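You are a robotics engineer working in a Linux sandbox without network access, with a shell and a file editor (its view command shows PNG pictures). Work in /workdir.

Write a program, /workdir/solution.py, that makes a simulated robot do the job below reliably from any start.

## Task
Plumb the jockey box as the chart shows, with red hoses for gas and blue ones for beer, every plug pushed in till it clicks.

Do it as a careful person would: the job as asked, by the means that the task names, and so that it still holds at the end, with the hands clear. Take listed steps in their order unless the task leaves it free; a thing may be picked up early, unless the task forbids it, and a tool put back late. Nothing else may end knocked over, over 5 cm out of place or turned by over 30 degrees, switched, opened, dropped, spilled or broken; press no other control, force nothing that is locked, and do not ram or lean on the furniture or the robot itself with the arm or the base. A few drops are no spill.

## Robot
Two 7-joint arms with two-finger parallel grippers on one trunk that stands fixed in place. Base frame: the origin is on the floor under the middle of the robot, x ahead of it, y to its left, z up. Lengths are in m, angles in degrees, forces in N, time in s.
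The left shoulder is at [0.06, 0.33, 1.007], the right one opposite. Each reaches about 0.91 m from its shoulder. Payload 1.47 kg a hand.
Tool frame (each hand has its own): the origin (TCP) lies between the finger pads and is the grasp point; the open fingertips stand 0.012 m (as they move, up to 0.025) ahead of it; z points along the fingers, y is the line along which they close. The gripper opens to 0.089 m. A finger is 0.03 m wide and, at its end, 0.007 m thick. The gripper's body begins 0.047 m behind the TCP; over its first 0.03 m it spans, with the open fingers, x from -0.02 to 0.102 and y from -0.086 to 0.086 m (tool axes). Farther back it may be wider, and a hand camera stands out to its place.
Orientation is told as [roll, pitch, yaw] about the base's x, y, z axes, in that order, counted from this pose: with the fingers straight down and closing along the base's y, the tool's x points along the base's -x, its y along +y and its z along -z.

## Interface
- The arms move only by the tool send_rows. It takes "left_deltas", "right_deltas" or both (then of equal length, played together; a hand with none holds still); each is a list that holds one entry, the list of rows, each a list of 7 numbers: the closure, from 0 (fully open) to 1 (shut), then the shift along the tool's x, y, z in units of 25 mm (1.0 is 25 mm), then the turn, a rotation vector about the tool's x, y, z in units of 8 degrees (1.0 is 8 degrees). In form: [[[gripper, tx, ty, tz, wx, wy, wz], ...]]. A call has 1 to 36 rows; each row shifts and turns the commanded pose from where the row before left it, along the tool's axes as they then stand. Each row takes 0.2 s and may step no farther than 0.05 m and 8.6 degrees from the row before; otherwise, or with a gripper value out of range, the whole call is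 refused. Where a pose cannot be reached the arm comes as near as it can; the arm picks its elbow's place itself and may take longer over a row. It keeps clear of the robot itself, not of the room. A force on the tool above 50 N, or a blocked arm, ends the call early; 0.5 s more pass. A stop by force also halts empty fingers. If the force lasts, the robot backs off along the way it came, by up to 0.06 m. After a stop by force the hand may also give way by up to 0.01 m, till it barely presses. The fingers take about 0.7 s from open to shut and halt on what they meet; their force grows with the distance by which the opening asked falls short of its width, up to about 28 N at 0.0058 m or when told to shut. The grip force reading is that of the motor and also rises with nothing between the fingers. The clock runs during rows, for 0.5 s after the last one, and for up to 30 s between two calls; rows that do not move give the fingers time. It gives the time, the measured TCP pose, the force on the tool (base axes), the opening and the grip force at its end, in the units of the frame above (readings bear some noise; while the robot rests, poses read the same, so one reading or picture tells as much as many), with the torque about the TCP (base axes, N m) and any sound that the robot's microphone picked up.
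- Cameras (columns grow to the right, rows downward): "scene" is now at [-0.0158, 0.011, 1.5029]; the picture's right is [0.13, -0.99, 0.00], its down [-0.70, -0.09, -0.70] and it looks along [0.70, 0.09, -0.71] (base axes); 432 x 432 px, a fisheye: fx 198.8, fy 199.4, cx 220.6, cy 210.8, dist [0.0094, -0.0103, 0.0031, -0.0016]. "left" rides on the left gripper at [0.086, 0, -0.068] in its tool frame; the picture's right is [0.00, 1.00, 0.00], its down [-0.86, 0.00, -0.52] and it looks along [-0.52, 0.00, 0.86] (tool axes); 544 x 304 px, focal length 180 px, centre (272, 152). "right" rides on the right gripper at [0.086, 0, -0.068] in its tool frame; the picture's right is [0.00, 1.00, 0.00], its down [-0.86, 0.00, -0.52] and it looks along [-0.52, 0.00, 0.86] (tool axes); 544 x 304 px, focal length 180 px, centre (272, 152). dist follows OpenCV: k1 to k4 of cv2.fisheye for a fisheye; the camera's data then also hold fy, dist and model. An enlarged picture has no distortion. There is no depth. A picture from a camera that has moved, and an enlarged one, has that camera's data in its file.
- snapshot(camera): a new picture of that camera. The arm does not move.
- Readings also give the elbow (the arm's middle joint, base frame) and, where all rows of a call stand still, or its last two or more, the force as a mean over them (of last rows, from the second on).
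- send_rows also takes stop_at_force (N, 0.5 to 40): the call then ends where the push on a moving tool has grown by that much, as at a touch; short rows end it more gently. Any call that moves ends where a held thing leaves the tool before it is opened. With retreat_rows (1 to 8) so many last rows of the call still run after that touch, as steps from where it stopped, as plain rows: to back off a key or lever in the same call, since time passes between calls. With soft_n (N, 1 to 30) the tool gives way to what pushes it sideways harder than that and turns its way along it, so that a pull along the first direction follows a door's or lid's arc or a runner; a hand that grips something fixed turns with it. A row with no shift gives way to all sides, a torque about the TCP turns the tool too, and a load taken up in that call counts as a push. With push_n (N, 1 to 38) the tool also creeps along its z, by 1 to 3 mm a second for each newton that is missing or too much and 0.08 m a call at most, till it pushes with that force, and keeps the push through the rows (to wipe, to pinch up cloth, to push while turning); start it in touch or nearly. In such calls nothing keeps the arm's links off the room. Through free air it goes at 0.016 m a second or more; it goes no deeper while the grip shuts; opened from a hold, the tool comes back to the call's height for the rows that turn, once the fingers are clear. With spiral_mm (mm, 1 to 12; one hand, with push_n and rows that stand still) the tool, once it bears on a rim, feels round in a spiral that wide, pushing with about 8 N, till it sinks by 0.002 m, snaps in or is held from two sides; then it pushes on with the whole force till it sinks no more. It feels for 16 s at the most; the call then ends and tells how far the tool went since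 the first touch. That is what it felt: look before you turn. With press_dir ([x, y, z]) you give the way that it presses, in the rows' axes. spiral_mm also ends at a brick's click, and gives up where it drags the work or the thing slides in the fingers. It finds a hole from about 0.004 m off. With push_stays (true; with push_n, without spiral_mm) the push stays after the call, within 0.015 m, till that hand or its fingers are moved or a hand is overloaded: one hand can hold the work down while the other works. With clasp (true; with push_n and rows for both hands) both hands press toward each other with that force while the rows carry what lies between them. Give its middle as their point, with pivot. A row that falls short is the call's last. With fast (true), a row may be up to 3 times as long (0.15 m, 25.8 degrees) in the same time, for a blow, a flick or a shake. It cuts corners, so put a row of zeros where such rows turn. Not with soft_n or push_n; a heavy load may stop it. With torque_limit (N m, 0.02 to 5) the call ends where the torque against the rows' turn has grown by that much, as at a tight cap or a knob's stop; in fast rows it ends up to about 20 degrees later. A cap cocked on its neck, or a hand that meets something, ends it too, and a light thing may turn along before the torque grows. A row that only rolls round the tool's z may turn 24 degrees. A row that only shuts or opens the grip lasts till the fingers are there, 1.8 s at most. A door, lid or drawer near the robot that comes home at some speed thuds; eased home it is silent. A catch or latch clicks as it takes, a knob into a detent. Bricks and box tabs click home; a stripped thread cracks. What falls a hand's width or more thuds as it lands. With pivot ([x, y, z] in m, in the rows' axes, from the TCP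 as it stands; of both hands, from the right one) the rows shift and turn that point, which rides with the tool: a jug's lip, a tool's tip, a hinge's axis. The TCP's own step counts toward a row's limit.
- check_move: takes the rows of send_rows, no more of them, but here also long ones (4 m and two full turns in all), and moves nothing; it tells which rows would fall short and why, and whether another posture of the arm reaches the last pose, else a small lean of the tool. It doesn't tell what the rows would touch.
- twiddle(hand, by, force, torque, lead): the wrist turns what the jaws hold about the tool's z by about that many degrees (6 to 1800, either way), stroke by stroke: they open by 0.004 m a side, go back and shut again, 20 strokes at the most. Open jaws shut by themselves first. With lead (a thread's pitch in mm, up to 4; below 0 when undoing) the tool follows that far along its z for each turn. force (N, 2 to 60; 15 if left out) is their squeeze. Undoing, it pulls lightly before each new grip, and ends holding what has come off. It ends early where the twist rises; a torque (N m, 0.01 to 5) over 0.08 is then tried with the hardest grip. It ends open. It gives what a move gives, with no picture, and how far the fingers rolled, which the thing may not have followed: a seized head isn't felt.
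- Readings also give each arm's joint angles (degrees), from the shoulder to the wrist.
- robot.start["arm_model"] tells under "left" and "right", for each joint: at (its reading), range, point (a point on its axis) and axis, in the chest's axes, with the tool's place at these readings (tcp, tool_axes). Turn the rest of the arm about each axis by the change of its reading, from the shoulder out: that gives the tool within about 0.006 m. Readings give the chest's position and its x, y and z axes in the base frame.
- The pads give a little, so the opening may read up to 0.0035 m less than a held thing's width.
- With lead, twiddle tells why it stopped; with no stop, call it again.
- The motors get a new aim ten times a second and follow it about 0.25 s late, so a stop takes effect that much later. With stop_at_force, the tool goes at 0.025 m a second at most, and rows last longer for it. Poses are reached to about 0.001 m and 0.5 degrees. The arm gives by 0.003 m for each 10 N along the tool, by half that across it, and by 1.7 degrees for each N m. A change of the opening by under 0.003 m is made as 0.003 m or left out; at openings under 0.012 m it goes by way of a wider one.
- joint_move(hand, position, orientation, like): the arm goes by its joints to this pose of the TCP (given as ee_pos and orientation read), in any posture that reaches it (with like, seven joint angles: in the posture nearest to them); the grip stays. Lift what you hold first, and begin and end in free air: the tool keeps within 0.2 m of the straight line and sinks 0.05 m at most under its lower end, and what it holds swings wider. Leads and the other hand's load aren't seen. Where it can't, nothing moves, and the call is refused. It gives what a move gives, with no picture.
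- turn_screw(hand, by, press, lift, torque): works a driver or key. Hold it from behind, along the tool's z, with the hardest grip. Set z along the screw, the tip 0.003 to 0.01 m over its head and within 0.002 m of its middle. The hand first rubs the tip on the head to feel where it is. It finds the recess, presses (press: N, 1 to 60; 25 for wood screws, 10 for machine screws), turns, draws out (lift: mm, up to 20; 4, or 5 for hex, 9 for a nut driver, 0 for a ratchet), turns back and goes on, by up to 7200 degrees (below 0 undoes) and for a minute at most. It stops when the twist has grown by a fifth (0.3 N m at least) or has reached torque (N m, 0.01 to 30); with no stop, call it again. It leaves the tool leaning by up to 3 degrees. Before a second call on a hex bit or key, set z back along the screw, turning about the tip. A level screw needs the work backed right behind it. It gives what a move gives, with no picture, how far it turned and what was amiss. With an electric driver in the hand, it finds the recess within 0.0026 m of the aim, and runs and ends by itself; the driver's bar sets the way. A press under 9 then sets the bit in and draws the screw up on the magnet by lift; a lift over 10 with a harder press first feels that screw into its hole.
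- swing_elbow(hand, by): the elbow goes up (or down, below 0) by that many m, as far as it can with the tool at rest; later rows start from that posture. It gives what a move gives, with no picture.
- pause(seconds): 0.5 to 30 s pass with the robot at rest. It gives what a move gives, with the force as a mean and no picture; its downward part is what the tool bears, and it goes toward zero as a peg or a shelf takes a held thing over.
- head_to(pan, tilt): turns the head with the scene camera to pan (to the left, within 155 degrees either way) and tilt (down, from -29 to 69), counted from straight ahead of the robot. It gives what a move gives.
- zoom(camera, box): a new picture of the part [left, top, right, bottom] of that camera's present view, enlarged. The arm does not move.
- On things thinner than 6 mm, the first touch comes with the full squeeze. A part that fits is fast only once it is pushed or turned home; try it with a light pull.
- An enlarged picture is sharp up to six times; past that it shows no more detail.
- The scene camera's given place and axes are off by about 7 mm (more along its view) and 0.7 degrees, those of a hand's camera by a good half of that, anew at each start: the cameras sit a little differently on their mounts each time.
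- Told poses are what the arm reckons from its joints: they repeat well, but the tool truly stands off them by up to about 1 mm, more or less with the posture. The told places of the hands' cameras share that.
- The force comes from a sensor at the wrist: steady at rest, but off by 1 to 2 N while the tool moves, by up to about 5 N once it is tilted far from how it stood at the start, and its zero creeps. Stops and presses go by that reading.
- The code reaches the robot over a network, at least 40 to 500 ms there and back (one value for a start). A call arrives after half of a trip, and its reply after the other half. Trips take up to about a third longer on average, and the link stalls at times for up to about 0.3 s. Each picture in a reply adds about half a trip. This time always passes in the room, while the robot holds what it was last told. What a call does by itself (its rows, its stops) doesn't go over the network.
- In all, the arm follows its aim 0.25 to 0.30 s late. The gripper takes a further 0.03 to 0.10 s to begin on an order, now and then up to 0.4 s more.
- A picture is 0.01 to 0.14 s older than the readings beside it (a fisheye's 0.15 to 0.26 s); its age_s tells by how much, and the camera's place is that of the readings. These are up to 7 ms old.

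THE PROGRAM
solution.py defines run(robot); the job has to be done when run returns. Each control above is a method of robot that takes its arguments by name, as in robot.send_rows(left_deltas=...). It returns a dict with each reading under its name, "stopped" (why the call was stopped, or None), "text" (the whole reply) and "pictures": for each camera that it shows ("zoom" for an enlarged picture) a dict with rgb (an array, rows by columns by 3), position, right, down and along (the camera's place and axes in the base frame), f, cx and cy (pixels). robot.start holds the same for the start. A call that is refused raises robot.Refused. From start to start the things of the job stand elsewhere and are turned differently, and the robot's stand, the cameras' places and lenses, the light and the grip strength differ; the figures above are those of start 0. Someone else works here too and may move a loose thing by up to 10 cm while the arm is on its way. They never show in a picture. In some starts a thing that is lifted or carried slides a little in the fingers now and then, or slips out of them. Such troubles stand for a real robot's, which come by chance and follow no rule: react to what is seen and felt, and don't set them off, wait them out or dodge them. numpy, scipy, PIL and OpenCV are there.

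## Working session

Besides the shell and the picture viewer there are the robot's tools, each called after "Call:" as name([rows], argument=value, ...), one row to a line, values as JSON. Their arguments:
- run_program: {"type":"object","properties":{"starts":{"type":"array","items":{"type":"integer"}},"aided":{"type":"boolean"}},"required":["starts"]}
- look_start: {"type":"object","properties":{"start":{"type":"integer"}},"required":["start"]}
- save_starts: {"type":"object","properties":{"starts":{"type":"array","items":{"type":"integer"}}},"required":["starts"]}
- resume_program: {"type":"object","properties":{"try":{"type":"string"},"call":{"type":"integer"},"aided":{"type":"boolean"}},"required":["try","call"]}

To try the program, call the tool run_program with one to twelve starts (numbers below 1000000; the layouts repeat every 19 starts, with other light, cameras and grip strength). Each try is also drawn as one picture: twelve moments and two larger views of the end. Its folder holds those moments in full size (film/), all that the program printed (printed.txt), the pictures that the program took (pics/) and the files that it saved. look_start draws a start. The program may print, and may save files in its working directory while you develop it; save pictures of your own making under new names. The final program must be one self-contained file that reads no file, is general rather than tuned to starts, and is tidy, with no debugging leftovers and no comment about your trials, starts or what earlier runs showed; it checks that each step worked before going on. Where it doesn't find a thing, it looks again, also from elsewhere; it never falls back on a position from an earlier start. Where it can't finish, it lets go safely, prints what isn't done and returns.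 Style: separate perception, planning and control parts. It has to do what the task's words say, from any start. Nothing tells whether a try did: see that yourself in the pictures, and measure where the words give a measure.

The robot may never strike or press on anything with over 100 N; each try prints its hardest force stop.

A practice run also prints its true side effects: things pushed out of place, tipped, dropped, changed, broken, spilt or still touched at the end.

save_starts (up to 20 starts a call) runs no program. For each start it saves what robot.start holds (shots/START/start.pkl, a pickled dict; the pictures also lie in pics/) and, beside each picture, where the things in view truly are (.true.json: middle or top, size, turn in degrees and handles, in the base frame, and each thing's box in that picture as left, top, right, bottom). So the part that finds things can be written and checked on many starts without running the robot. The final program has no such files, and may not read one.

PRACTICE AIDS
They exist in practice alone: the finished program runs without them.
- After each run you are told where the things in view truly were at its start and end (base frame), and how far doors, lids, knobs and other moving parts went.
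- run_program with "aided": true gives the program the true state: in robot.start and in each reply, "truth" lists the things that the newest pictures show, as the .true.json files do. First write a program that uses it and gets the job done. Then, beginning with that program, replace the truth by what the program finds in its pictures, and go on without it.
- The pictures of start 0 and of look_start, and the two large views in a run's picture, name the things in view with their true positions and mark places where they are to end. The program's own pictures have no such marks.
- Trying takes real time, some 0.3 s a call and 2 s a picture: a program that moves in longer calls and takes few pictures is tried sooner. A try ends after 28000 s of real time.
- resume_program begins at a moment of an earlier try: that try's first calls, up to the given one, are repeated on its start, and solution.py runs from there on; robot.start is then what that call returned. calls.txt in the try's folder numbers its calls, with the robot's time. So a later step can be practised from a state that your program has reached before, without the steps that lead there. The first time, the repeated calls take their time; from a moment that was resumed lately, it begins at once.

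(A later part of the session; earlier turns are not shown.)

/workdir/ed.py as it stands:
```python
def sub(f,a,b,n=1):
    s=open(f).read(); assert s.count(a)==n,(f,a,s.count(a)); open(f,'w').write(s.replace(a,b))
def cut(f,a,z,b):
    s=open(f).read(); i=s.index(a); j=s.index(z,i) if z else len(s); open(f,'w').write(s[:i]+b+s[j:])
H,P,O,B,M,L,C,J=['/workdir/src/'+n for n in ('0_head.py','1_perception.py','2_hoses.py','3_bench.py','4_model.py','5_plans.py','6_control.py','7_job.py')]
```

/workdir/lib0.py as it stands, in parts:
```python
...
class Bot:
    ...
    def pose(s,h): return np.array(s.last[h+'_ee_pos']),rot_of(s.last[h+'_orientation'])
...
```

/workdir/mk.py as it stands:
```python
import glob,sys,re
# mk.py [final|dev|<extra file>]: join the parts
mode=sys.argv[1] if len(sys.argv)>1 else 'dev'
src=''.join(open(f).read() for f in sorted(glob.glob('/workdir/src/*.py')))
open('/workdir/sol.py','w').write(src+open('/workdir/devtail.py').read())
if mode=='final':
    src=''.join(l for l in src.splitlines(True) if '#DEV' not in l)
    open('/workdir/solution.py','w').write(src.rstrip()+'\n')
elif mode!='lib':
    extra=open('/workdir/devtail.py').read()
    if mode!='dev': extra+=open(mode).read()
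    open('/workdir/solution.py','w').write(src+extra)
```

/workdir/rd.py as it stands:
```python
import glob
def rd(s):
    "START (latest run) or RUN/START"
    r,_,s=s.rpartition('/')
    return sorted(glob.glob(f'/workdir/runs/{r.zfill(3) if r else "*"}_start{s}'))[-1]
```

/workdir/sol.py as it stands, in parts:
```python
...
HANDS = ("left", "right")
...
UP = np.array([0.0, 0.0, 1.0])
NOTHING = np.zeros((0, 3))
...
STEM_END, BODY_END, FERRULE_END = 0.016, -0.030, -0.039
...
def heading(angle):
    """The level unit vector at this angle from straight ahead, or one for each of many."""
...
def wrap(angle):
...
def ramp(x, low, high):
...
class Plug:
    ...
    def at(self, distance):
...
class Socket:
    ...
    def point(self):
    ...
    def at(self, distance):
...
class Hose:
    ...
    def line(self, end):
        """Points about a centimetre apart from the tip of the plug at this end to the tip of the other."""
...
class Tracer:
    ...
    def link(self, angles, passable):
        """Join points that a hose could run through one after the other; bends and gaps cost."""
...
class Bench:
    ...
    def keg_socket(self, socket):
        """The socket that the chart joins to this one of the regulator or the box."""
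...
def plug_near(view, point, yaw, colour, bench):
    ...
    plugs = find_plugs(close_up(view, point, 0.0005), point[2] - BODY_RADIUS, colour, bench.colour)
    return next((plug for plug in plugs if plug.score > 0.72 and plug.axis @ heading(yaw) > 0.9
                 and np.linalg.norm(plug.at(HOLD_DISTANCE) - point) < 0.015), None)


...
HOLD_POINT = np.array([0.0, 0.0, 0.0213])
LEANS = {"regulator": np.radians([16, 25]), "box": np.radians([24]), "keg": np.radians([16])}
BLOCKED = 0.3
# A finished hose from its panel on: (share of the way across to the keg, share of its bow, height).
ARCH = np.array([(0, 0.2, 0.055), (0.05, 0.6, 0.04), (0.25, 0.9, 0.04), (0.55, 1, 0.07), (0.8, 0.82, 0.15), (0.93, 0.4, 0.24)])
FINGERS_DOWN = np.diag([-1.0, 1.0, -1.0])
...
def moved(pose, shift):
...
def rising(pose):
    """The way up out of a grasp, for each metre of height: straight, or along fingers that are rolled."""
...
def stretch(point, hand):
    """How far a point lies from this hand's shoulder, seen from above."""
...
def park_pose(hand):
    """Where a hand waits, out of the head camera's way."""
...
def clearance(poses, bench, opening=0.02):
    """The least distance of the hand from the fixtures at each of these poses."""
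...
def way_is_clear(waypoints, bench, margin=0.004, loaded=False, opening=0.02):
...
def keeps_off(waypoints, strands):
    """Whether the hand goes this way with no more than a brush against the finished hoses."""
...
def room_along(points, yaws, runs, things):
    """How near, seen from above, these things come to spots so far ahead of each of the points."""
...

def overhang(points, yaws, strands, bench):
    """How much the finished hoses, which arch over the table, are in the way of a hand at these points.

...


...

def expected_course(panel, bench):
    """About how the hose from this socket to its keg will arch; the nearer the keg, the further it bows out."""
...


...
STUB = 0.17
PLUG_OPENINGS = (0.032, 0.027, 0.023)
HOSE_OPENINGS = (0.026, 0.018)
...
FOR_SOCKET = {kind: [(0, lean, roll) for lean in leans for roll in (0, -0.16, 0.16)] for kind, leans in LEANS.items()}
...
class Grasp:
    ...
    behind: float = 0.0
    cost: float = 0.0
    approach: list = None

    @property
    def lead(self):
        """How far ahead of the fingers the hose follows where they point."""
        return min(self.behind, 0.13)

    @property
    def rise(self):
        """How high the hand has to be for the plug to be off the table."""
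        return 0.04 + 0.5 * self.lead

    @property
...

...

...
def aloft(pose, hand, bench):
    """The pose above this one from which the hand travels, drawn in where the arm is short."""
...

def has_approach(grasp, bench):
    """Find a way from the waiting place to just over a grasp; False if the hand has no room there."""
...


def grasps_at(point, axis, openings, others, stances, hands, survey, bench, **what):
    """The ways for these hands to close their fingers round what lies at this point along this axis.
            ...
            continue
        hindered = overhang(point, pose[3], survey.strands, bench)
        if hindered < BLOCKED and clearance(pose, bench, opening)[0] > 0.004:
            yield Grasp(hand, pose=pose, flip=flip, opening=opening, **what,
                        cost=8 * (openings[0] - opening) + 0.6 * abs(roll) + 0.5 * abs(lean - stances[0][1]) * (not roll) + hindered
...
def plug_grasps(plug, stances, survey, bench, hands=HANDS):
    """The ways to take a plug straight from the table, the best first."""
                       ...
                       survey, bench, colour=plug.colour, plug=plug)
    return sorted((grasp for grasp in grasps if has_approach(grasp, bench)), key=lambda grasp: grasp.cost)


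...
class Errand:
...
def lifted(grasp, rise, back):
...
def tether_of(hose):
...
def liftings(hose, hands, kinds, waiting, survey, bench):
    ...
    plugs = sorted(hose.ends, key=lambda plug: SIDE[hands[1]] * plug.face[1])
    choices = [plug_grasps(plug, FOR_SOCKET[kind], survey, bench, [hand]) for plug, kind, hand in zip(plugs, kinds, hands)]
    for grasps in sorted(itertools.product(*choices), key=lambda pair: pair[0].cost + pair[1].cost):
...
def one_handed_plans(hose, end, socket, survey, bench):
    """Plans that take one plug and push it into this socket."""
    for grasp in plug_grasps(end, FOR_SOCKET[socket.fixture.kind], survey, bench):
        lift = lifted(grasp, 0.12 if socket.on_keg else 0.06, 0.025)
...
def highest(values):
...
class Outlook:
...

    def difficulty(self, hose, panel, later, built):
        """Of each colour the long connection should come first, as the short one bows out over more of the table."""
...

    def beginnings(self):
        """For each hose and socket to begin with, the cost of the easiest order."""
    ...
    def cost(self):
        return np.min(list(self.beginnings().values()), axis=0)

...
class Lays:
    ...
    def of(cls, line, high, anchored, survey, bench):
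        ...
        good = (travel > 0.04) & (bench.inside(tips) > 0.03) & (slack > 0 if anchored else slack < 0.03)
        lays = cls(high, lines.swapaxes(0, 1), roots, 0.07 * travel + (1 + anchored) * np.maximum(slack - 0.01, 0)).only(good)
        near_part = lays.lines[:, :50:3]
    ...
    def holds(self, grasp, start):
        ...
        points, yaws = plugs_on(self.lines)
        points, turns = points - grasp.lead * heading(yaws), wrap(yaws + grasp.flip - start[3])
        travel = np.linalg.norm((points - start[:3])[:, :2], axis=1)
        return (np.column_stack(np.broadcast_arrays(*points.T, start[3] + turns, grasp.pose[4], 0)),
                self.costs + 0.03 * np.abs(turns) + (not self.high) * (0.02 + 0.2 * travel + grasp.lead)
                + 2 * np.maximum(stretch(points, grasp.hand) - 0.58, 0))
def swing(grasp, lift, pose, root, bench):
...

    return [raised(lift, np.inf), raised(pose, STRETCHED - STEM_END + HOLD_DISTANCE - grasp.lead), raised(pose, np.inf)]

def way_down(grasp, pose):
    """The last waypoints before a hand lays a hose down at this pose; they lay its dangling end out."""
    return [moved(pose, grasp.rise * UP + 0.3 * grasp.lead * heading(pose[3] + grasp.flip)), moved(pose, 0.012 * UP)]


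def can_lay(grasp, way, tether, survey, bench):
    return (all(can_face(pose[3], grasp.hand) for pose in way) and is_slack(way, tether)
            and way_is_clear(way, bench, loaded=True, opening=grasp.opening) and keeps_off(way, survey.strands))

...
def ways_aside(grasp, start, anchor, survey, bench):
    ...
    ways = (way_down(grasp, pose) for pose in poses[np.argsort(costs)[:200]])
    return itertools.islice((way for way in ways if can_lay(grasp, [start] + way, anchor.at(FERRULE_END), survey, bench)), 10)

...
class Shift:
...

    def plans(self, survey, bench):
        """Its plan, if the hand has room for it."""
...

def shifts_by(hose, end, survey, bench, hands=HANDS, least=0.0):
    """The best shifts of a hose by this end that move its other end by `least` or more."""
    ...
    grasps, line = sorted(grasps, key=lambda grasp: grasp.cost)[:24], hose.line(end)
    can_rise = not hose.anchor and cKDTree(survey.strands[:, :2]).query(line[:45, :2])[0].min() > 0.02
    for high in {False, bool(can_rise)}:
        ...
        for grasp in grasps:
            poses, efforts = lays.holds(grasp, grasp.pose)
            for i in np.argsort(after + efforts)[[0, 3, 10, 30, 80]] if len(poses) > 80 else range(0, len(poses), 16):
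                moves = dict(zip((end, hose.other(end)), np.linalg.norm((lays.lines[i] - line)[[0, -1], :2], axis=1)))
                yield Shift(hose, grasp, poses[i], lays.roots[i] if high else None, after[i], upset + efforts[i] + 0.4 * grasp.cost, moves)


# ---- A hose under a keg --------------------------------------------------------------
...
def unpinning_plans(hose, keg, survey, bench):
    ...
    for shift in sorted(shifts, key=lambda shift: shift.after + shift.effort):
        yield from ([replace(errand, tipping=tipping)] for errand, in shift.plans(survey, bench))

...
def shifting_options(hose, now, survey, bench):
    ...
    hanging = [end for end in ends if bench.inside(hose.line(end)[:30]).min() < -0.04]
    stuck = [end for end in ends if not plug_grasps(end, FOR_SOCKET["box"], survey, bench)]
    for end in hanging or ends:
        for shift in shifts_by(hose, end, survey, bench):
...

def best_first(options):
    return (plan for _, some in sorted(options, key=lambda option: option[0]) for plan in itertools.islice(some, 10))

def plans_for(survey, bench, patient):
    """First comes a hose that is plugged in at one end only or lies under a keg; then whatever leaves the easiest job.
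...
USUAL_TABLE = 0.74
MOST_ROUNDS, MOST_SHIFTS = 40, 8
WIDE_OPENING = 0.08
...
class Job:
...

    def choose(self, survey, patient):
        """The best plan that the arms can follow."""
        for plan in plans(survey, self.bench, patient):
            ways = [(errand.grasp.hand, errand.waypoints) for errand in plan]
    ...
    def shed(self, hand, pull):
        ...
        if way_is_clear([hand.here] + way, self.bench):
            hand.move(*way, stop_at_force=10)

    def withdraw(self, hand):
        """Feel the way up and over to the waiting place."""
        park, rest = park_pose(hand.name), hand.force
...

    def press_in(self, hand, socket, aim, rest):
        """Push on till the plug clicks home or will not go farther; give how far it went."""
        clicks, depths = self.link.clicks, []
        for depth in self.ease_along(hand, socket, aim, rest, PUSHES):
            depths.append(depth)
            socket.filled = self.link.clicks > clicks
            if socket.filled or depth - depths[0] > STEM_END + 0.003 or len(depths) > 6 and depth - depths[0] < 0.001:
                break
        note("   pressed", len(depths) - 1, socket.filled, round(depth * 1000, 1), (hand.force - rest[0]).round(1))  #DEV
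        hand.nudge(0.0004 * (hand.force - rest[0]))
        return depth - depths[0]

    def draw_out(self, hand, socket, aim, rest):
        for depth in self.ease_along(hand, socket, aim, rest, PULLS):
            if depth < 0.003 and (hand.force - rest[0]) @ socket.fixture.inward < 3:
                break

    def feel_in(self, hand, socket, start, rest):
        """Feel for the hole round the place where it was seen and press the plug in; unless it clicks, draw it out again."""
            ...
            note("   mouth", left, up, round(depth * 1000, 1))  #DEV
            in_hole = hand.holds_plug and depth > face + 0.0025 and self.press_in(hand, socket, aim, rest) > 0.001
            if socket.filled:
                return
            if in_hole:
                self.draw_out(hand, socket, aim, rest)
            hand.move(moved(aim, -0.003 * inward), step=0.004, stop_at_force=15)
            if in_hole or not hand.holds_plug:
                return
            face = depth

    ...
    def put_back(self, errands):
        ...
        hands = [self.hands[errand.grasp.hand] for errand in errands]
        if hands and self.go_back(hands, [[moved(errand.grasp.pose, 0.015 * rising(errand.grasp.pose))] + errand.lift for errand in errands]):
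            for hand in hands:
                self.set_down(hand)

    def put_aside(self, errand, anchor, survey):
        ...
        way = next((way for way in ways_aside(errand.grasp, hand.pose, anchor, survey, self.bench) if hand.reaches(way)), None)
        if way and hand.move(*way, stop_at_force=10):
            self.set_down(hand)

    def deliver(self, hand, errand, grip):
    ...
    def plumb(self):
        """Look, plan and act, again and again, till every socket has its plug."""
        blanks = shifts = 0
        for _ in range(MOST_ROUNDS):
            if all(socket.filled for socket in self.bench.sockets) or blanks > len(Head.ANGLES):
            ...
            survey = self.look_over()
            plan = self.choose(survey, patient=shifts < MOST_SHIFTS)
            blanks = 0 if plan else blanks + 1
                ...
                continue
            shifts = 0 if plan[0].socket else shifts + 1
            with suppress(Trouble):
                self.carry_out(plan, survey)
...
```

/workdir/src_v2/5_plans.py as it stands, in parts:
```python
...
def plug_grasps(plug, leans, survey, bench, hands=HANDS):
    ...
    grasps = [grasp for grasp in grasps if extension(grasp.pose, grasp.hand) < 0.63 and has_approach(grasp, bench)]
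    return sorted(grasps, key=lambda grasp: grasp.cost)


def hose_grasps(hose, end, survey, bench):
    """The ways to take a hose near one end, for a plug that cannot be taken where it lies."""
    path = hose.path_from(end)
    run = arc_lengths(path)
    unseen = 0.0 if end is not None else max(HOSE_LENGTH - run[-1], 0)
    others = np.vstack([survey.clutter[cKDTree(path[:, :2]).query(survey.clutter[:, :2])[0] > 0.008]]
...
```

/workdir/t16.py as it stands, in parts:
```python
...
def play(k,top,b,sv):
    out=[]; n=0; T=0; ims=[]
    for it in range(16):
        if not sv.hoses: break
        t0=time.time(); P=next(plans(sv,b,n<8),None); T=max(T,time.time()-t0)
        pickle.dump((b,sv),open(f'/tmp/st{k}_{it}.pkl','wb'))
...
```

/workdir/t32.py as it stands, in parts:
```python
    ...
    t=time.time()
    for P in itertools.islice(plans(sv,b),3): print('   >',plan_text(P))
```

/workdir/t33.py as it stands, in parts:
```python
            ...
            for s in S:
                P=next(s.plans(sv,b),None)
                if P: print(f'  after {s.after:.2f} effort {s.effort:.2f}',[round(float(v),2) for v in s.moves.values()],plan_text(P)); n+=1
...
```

View /workdir/v/a.png

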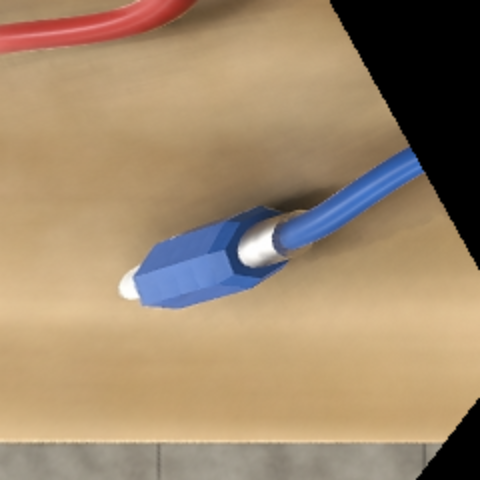

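```bash
cd /workdir && python sm.py 114 | cut -c1-170; python - <<'EOF'
import cv2,numpy as np
a=[cv2.imread(f'/workdir/runs/{d}/sv{k:02d}.jpg')[100:1000,100:1600] for d,k in (('030_start133',34),('030_start133',35),('028_start114',9),('028_start114',10),('028_start114',11),('028_start114',12)) if cv2.imread(f'/workdir/runs/{d}/sv{k:02d}.jpg') is not None]
a=[cv2.resize(x,(560,336),interpolation=cv2.INTER_AREA) for x in a]; a+= [a[0]*0]*(6-len(a))
cv2.imwrite('/workdir/v/a.png',np.vstack([np.hstack(a[:3]),np.hstack(a[3:])]))
EOF
```

```text
== 028_start114
 S1@67 L r(.58,.48,93)>(.56,.52,90)
 S2@100 NONE L r(.52,.44,89)>reg-cider & R r(.50,-.23,-91) o27>keg-cider@-120 P5+ P7+
 S3@175 NONE R b(.47,-.24,-90)>box-stout & L b(.47,.43,91)>keg-stout@120 P5+ P6+
 S4@249 NONE L r hose.27(.60,.12,291) o26>(.49,.13,270)
 S5@283 L r hose.08(.62,-.00,117 flip) o26>(.50,-.04,90) !left hand was stopped on its way! s12
 S6@320 R b(.59,-.32,-87)>(.56,-.44,-90)
 S7@352 L b(.56,.23,91)>box-cider & R b(.57,-.44,-90)>keg-cider@-120 !hose could not be lifted! s15
 S8@402 L b(.56,.23,81)>box-cider & R b(.56,-.44,-87)>keg-cider@-120 !hose could not be lifted! s16
 S9@454 L b(.56,.23,81)>(.46,.30,90) !left hand was stopped on its way! s18
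 S10@490 L b(.56,.24,65)>box-cider & R b(.56,-.40,-91)>keg-cider@-120 !hose could not be lifted! s19
 S11@543 L b(.56,.24,59)>box-cider & R b(.56,-.40,-87)>keg-cider@-120 !hose could not be lifted! s20
 S12@595 R b(.56,-.40,-267 flip)>(.50,-.40,-270)
 S13@629 L b(.55,.25,41)>box-cider & R b(.50,-.40,-95)>keg-cider@-120 !hose could not be lifted! s23
 S14@681 L b(.54,.25,32)>box-cider & R b(.50,-.40,-95)>keg-cider@-120 !hose could not be lifted! s24
 S15@733 L b(.54,.25,206 flip)>(.44,.30,270) !left hand was stopped on its way! s26
 S16@771 R b(.50,-.41,-90,r-17) o27>(.43,-.14,-170)
 S17@808 L r hose.15(.60,.30,98) o26>(.52,.52,110) !left hand was stopped on its way! s30
 S18@844 R r hose.12(.49,-.04,-48) o26>(.50,-.20,-90)
 S19@877 R r(.51,-.32,-93)>(.44,-.06,-210)
 S20@911 R r hose.04(.44,-.17,-137) o26>(.47,-.43,-90)
 S21@943 R r(.47,-.49,-98)>(.44,.12,-210)
 S22@976 L r(.45,.11,96)>(.44,.18,130)
 S23@1009 L r(.45,.17,80)>(.43,.22,130)
 S24@1042 L r(.41,.19,47)>(.43,.28,110)
 S25@1075 !NOPLAN!
 S26@1087 !NOPLAN!
 S27@1099 !NOPLAN!
 S28@1111 !NOPLAN!
 S29@1123 !NOPLAN!
 S30@1135 NONE
```

View /workdir/v/a.png

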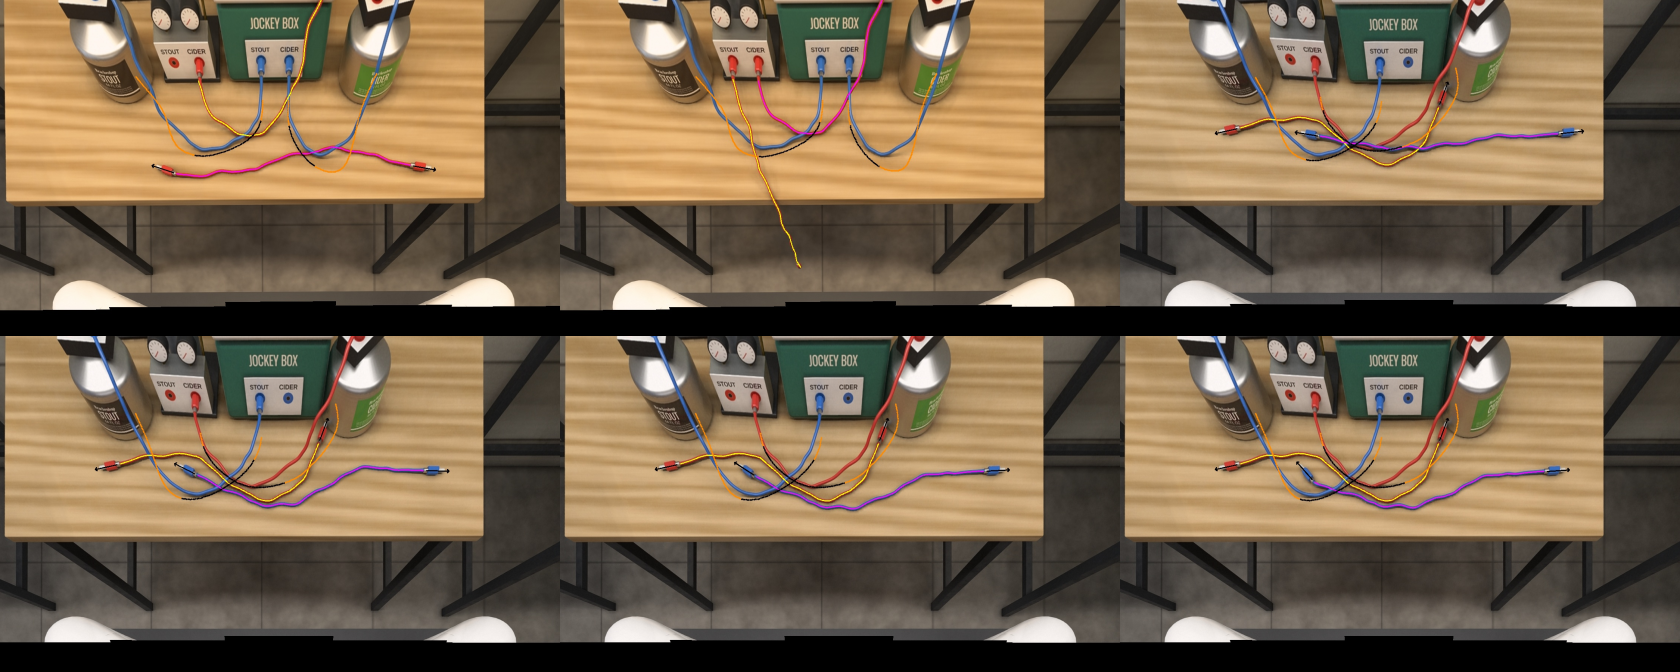

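```bash
cd /workdir && python - <<'EOF'
from ed import *
sub(B,"plug.score > 0.72 and plug.axis","plug.score > 0.65 and plug.axis")
sub(M,'"keg": np.radians([16])}','"keg": np.radians([16, 25])}')
cut(M,"def overhang(","def expected_course",'''def low_ones(strands, bench):
    """The parts of the finished hoses that lie too low to be pushed aside by the hand."""
    return strands[strands[:, 2] < bench.table + LOW]


def overhang(points, yaws, strands, bench):
    """How much the finished hoses, which arch over the table, are in the way of a hand at these points.

    From BLOCKED on, one could get between the fingers; less is for those that the hand would push aside.
    """
    return (20 * np.maximum(0.045 - room_along(points, yaws, (0.01, -0.02), strands), 0)
            + 3 * np.maximum(0.05 - room_along(points, yaws, (-0.06, -0.09, -0.12), strands[strands[:, 2] > bench.table + LOW]), 0))


def hindrance(points, yaws, strands, bench):
    """How much the finished hoses hang over plugs at these points, lie on them or cut them off from the robot."""
    way_out = room_along(points, np.full(np.shape(yaws), np.pi), np.arange(0.03, 0.25, 0.04), strands)
    return (np.minimum(overhang(points, yaws, strands, bench) + BLOCKED * ramp(way_out, 0.065, 0.035), 2 * BLOCKED)
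            + 0.5 * np.minimum(overhang(points, yaws, low_ones(strands, bench), bench), 2 * BLOCKED))


''')
sub(M,"BLOCKED = 0.3\n","BLOCKED = 0.3\nLOW = 0.05\n")

sub(L,'''    cost: float = 0.0
    approach: list = None

    @property
    def lead(self):
        """How far ahead of the fingers the hose follows where they point."""
        return min(self.behind, 0.13)

    @property
    def rise(self):
        """How high the hand has to be for the plug to be off the table."""
        return 0.04 + 0.5 * self.lead
''','''    cost: float = 0.0
    approach: list = None

    @property
    def rise(self):
        """How high the hand has to be for the plug to be off the table."""
        return 0.04 + 0.5 * min(self.behind, LONG_LEAD)

    def is_free_of(self, strands, bench):
        return overhang(self.pose[:3], self.pose[3], strands, bench) < BLOCKED
''')
sub(L,"PLUG_OPENINGS = (0.032","# A hose that is held farther than this behind its plug does not follow where the fingers point.\nLONG_LEAD = 0.16\nPLUG_OPENINGS = (0.032")
cut(L,"def has_approach","def grasps_at",'''def has_approach(grasp, survey, bench):
    """Find a way from the waiting place to just over a grasp; False if the hand has no room there.

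    Where a finished hose is in the way, the hand comes down in front of it and moves in low.
    """
    if grasp.approach is None:
        top = aloft(grasp.pose, grasp.hand, bench)
        ways = ([moved(top, [-back, 0, 0]), moved(grasp.hover, [-front, 0, 0.04 * (front < 0.05)]), grasp.hover]
                for back, front in ((0, 0), (0.05, 0.017), (0.1, 0.033), (0.08, 0.07), (0.12, 0.11)))
        ways = [way for way in ways if stretch(way[0], grasp.hand) > 0.15] or [[top, moved(grasp.hover, 0.04 * UP), grasp.hover]]
        grasp.approach = next((way for way in sorted(ways, key=lambda way: not keeps_off(way[:2], survey.strands))
                               if way_is_clear([park_pose(grasp.hand)] + way + [grasp.pose], bench, opening=grasp.opening)), [])
    return bool(grasp.approach)


''')
sub(L,'''        hindered = overhang(point, pose[3], survey.strands, bench)
        if hindered < BLOCKED and clearance(pose, bench, opening)[0] > 0.004:
''','''        hindered = min(overhang(point, pose[3], survey.strands, bench), 2 * BLOCKED)
        if overhang(point, pose[3], low_ones(survey.strands, bench), bench) < BLOCKED and clearance(pose, bench, opening)[0] > 0.004:
''')
sub(L,'''    return sorted((grasp for grasp in grasps if has_approach(grasp, bench)), key=lambda grasp: grasp.cost)
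''','''    return sorted(grasps, key=lambda grasp: grasp.cost)


def socket_grasps(plug, kind, survey, bench, hands=HANDS):
    """The ways to take a plug so that it can go on into a socket of this kind, the best first."""
    return [grasp for grasp in plug_grasps(plug, FOR_SOCKET[kind], survey, bench, hands)
            if grasp.is_free_of(survey.strands, bench) and has_approach(grasp, survey, bench)]
''')
sub(L,"plug_grasps(plug, FOR_SOCKET[kind], survey, bench, [hand])","socket_grasps(plug, kind, survey, bench, [hand])")
sub(L,"plug_grasps(end, FOR_SOCKET[socket.fixture.kind], survey, bench)","socket_grasps(end, socket.fixture.kind, survey, bench)")
sub(L,'plug_grasps(end, FOR_SOCKET["box"], survey, bench)','socket_grasps(end, "box", survey, bench)')
cut(L,"    def difficulty(self","    def beginnings",'''    def access(self, hose, later, built):
        """How hard it is to get at both plugs of a hose, with these still on the table and those connections built."""
        return (self.taking[hose] * (1.5 if built else 1) + highest(self.crowded[hose, other] for other in later).sum(0)
                + highest(weight * self.hindered[hose, arch] for arch, weight in zip((None,) + built, self.ARCH_WEIGHTS)).sum(0))

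    def difficulty(self, hose, panel, later, built):
        """Of each colour the long connection should come first, as the short one bows out over more of the table."""
        longer = any(other.colour == panel.colour and other not in built and span_of(other, self.bench) > span_of(panel, self.bench)
                     for other in self.panels)
        return self.access(hose, later, built) + sum(self.burdened[hose, other] for other in later) + 2 * BLOCKED * longer

''')
sub(L,"0.07 * travel + (1 + anchored) * np.maximum(slack - 0.01, 0))","0.07 * travel + (5 if anchored else 1) * np.maximum(slack - 0.01, 0))")
sub(L,'''        points, turns = points - grasp.lead * heading(yaws), wrap(yaws + grasp.flip - start[3])
        travel = np.linalg.norm((points - start[:3])[:, :2], axis=1)
''','''        points, turns = points - grasp.behind * heading(yaws), wrap(yaws + grasp.flip - start[3])
        travel = np.linalg.norm((points - start[:3])[:, :2], axis=1)
''')
sub(L,"(not self.high) * (0.02 + 0.2 * travel + grasp.lead)","(not self.high) * (0.02 + 0.2 * travel + grasp.behind)")
sub(L,"HOLD_DISTANCE - grasp.lead), raised","HOLD_DISTANCE - grasp.behind), raised")
sub(L,"0.3 * grasp.lead * heading(pose[3]","0.3 * min(grasp.behind, LONG_LEAD) * heading(pose[3]")
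sub(L,'''def can_lay(grasp, way, tether, survey, bench):''','''def can_lay(grasp, way, tether, strands, bench):''')
sub(L,"opening=grasp.opening) and keeps_off(way, survey.strands))","opening=grasp.opening) and keeps_off(way, strands))")
sub(L,"anchor.at(FERRULE_END), survey, bench)), 10)","anchor.at(FERRULE_END), survey.strands, bench)), 10)")
cut(L,"    def plans(self, survey, bench):","def shifts_by",'''    def plans(self, strands, survey, bench):
        """Its plan, if the hand has room for it and keeps off these parts of the finished hoses."""
        grasp = self.grasp
        lift = lifted(grasp, grasp.rise, 0.005 + 0.1 * grasp.behind)
        way = ([] if self.root is None else swing(grasp, lift, self.pose, self.root, bench)) + way_down(grasp, self.pose)
        if (grasp.is_free_of(strands, bench) and has_approach(grasp, survey, bench) and way_is_clear([grasp.pose, lift], bench)
                and keeps_off([grasp.pose, lift], strands) and can_lay(grasp, [lift] + way, tether_of(self.hose), strands, bench)):
            yield [Errand(grasp, [lift], way)]


''')
sub(L,"cKDTree(survey.strands[:, :2]).query(line[:45, :2])[0].min() > 0.02","cKDTree(survey.strands[:, :2]).query(line[:, :2])[0].min() > 0.02")
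sub(L,'''            poses, efforts = lays.holds(grasp, grasp.pose)
            for i in np.argsort(after + efforts)[[0, 3, 10, 30, 80]] if len(poses) > 80 else range(0, len(poses), 16):
''','''            poses, efforts = lays.holds(grasp, grasp.pose)
            order = np.argsort(after + efforts)
            if grasp.behind > LONG_LEAD and not high:
                order = order[(poses[order, :3] - grasp.pose[:3]) @ heading(grasp.pose[3] + grasp.flip) < 0.1]
            for i in order[[rank for rank in (0, 3, 10, 30, 80) if rank < len(order)]]:
''')
sub(L,"for errand, in shift.plans(survey, bench))","for errand, in shift.plans(survey.strands, survey, bench))")
cut(L,"    for end in hanging or ends:","def best_first",'''    for shift in (shift for end in hanging or ends for shift in shifts_by(hose, end, survey, bench)):
        is_gain = shift.after < now - 0.06
        if is_gain or any(shift.moves[some] > 0.06 for some in stuck or ends):
            cost = shift.after + shift.effort + (0 if is_gain else 0.5 if stuck else 1.2)
            yield cost, shift.plans(survey.strands, survey, bench)
            if shift.root is None and len(survey.strands):
                yield cost + 0.25, shift.plans(low_ones(survey.strands, bench), survey, bench)


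''')
cut(L,"def plans_for(survey",None,'''def plans_for(survey, bench, wariness):
    """First comes a hose that is plugged in at one end only or lies under a keg; then whatever leaves the easiest job.

    The `wariness` is added to the cost of shifts. A hose for which a plan exists is easier to get at than it looks.
    """
    for hose in survey.hoses:
        if hose.anchor:
            end = hose.other(hose.anchor)
            yield from one_handed_plans(hose, end, bench.keg_socket(hose.anchor), survey, bench)
            now = free_end_costs(hose.line(end)[None], hose, hose.anchor, survey, bench)[0]
            yield from itertools.islice(best_first(shifting_options(hose, now, survey, bench)), 20)
        elif keg_on(hose, bench):
            yield from itertools.islice(unpinning_plans(hose, keg_on(hose, bench), survey, bench), 20)
    outlook, options = Outlook(survey, bench), []
    free = [hose for hose in survey.hoses if not hose.anchor and not keg_on(hose, bench)]
    for (hose, panel), (cost,) in outlook.beginnings().items():
        if hose in free:
            cost -= 0.5 * outlook.access(hose, set(outlook.hoses) - {hose}, ())[0]
            options += [(cost, two_handed_plans(hose, panel, survey, bench)), (cost + 0.2, relay_plans(hose, panel, survey, bench))]
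            options += [(cost + 1.8, one_handed_plans(hose, end, panel, survey, bench)) for end in hose.ends]
    for hose in free:
        options += [(cost + wariness, some) for cost, some in shifting_options(hose, outlook.cost()[0], survey, bench)]
    yield from itertools.islice(best_first(options), 100)


class Planner:
    """Offers plans, and grows wary of shifting hoses about when that has not made the job easier."""

    def __init__(self, bench):
        self.bench, self.done, self.easiest, self.flops = bench, 0, np.inf, 0

    def take_stock(self, survey):
        done, cost = sum(socket.filled for socket in self.bench.sockets), Outlook(survey, self.bench).cost()[0]
        if done > self.done:
            self.done, self.easiest, self.flops = done, np.inf, 0
        self.flops += cost > self.easiest - 0.06
        self.easiest = min(self.easiest, cost)

    def plans(self, survey):
        """Every plan worth trying, the best first; the last ones chance pushing a finished hose aside."""
        self.take_stock(survey)
        note("   stock", round(self.easiest, 2), self.flops)  #DEV
        yield from plans_for(survey, self.bench, 0.2 * self.flops)
        if len(survey.strands):
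            yield from plans_for(replace(survey, strands=NOTHING), self.bench, 0.2 * self.flops)
''')
sub(L,'''        return np.min(list(self.beginnings().values()), axis=0)''','''        return np.min(list(self.beginnings().values()) or [[0.0]], axis=0)''')

sub(J,"MOST_ROUNDS, MOST_SHIFTS = 40, 8","MOST_ROUNDS = 60")
sub(J,'''    def choose(self, survey, patient):
        """The best plan that the arms can follow."""
        for plan in plans(survey, self.bench, patient):''','''    def choose(self, plans):
        """The first of these plans that the arms can follow."""
        for plan in plans:''')
sub(J,"        blanks = shifts = 0\n","        planner, blanks = Planner(self.bench), 0\n")
sub(J,"self.choose(survey, patient=shifts < MOST_SHIFTS)","self.choose(planner.plans(survey))")
sub(J,"            shifts = 0 if plan[0].socket else shifts + 1\n","")
sub(J,'''        if hands and self.go_back(hands, [[moved(errand.grasp.pose, 0.015 * rising(errand.grasp.pose))] + errand.lift for errand in errands]):
            for hand in hands:
                self.set_down(hand)
''','''        if hands:
            self.go_back(hands, [[moved(errand.grasp.pose, 0.015 * rising(errand.grasp.pose))] + errand.lift for errand in errands])
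        for hand in hands:
            self.set_down(hand)
''')
sub(J,'''        if way and hand.move(*way, stop_at_force=10):
            self.set_down(hand)
''','''        if way:
            hand.move(*way, stop_at_force=10)
        self.set_down(hand)
''')
cut(J,"    def press_in(self","    def feel_in",'''    def press_in(self, hand, socket, aim, rest):
        """Push on till the plug clicks home or will not go farther; False if it has not moved at all."""
        clicks, depths = self.link.clicks, []
        for depth in self.ease_along(hand, socket, aim, rest, PUSHES):
            depths.append(depth)
            socket.filled, progress = self.link.clicks > clicks, depth - depths[0]
            if socket.filled or progress > STEM_END + 0.003 or (len(depths) > 6 and progress < 0.001):
                break
        note("   pressed", len(depths) - 1, socket.filled, round(depth * 1000, 1), (hand.force - rest[0]).round(1))  #DEV
        hand.nudge(0.0004 * (hand.force - rest[0]))
        return progress >= 0.001

    def draw_out(self, hand, socket, aim, rest):
        """Work a plug that has not clicked out of its socket; False if it sticks."""
        return any(depth < 0.004 for depth in self.ease_along(hand, socket, aim, rest, PULLS))

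''')
sub(J,'''            in_hole = hand.holds_plug and depth > face + 0.0025 and self.press_in(hand, socket, aim, rest) > 0.001
            if socket.filled:
                return
            if in_hole:
                self.draw_out(hand, socket, aim, rest)
''','''            in_hole = hand.holds_plug and depth > face + 0.0025 and self.press_in(hand, socket, aim, rest)
            for _ in range(3):
                if in_hole and not socket.filled and not self.draw_out(hand, socket, aim, rest):
                    self.press_in(hand, socket, aim, rest)
                else:
                    break
            if socket.filled:
                return
''')
EOF
grep -n "\.lead" src/*.py; python mk.py lib && sed -i 's/next(plans(sv,b,n<8),None)/next(PL.plans(sv),None)/; s/out=\[\]; n=0; T=0; ims=\[\]/out=[]; n=0; T=0; ims=[]; PL=Planner(b)/' t16.py && sed -i 's/plans(sv,b),3)/Planner(b).plans(sv),3)/' t32.py && sed -i 's/s.plans(sv,b)/s.plans(low_ones(sv.strands,b),sv,b)/' t33.py && time python t32.py 030_start134:15 030_start134:17 030_start134:18 030_start136:11 030_start136:23 030_start136:24 030_start136:32 030_start136:37
```

```text
== 030_start134:15 [('r', [[0.33, 0.4], [0.39, -0.3]], 0), ('b', [[0.34, -0.38], [0.28, 0.29]], 0)]
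  take [0.] hind [0.09 0.   0.03]
  take [0.04] hind [0.07 0.   0.  ]
   0 the red stout socket of the regulator [0.52] ('R r(0.39,-0.28,-93) o32 -> reg-stout@17 & L r(0.34,0.38,108) o32 -> keg-stout@120', [np.float64(0.0), np.float64(0.09)])
   1 the blue cider socket of the box [0.8] ('L b(0.29,0.27,134) o32 -> box-cider@-0 & R b(0.34,-0.36,-99) o32 -> keg-cider@-120', [np.float64(0.08), np.float64(0.0)])
   > R r(0.39,-0.28,-93) o32 -> reg-stout@17 & L r(0.34,0.38,108) o32 -> keg-stout@120
   > R r(0.39,-0.28,-93) o32 -> reg-stout@17 & L r(0.34,0.38,108) o32 -> keg-stout@120
   > R r(0.39,-0.28,-93) o32 -> reg-stout@17 & L r(0.34,0.38,108) o32 -> keg-stout@120
== 030_start134:17 [('b', [[0.34, -0.36], [0.38, 0.35]], 0)]
  take [0.] hind [0.6  0.   0.03]
   0 the blue cider socket of the box [0.95] None
   > L b(0.38,0.33,270 flip) o32 -> (0.31,0.41,279)
   > L b(0.38,0.33,270 flip) o32 -> (0.32,0.45,276)
   > L b(0.38,0.33,270 flip) o32 -> (0.34,0.45,275)
== 030_start134:18 [('b', [[0.31, -0.42], [0.39, 0.29]], 0)]
  take [0.] hind [0.79 0.   0.  ]
   0 the blue cider socket of the box [1.19] None
   > L b hose0.29(0.37,-0.01,93) o26 -> (0.33,0.08,94)
   > L b hose0.30(0.37,-0.03,84) o26 -> (0.33,0.07,94)
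   > L b hose0.29(0.37,-0.01,93) o26 -> (0.33,0.06,95)
== 030_start136:11 [('r', [[0.48, -0.54], [0.41, 0.17]], 1), ('b', [[0.33, -0.58], [0.33, 0.11]], 2), ('b', [[0.36, 0.17], [0.52, -0.5]], 1)]
  take [0.] hind [0. 0. 0.]
  take [0.08] hind [0.02 0.   0.  ]
  take [0.02] hind [0. 0. 0.]
   0 the red stout socket of the regulator [0.84] ('R r(0.47,-0.52,-78) o32 -> reg-stout@-0 & L r(0.41,0.15,93) o32 -> keg-stout@120', [np.float64(0.01), np.float64(0.0)])
   2 the blue cider socket of the box [2.02] ('L b(0.36,0.15,88) o32 -> box-cider@-0 & R b(0.52,-0.48,-83) o32 -> keg-cider@-120', [np.float64(0.0), np.float64(0.0)])
   2 the blue stout socket of the box [2.05] ('R b(0.52,-0.48,-83) o32 -> box-stout@-0 & L b(0.36,0.15,88) o32 -> keg-stout@120', [np.float64(0.0), np.float64(0.0)])
   1 the blue stout socket of the box [2.54] None
   1 the blue cider socket of the box [2.62] None
   > L r(0.41,0.15,93) o32 -> (0.43,0.19,92)
   > L r(0.41,0.15,93) o32 -> (0.44,0.19,90)
   > L r(0.41,0.15,93) o32 -> (0.40,0.25,95)
== 030_start136:23 [('b', [[0.38, -0.23], [0.41, 0.48]], 0)]
  take [0.] hind [0.15 0.   0.  ]
   0 the blue cider socket of the box [0.23] None
   > L b(0.41,0.46,286 flip) o32 -> (0.37,0.51,276)
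   > L b(0.41,0.46,286 flip) o32 -> (0.41,0.53,270)
   > L b(0.41,0.46,286 flip) o32 -> (0.37,0.55,275)
== 030_start136:24 [('b', [[0.36, -0.54], [0.58, 0.1]], 0)]
  take [0.17] hind [0.72 0.   0.03]
   0 the blue cider socket of the box [1.29] None
   > L b hose0.04(0.54,0.05,42) o26 -> (0.38,0.06,92)
   > L b hose0.04(0.54,0.05,42) o26 -> (0.38,0.12,91)
   > L b hose0.04(0.54,0.05,42) o26 -> (0.37,0.14,92)
== 030_start136:32 [('b', [[0.33, -0.57], [0.44, 0.13]], 0)]
  take [0.04] hind [0.86 0.   0.02]
   0 the blue cider socket of the box [1.37] None
   > R b hose0.26(0.45,-0.15,-273) o26 -> (0.40,-0.07,-264)
   > L b hose0.26(0.45,-0.15,87) o26 -> (0.40,-0.07,96)
   > R b hose0.26(0.45,-0.15,-273) o26 -> (0.39,-0.07,-263)
== 030_start136:37 [('b', [[0.42, -0.52], [0.5, 0.17]], 0)]
  take [0.05] hind [0.65 0.   0.04]
   0 the blue cider socket of the box [1.09] ('L b(0.49,0.15,64) o32 -> box-cider@-0 & R b(0.42,-0.50,-86) o32 -> keg-cider@-120', [np.float64(0.25), np.float64(0.0)])
   > R b(0.49,0.15,-296) o32 -> (0.36,0.13,-259)
   > L b(0.49,0.15,64) o32 -> (0.37,0.19,98)
   > L b(0.49,0.15,64) o32 -> (0.37,0.23,98)
real	0m18.742s
user	0m23.533s
sys	0m0.663s
```

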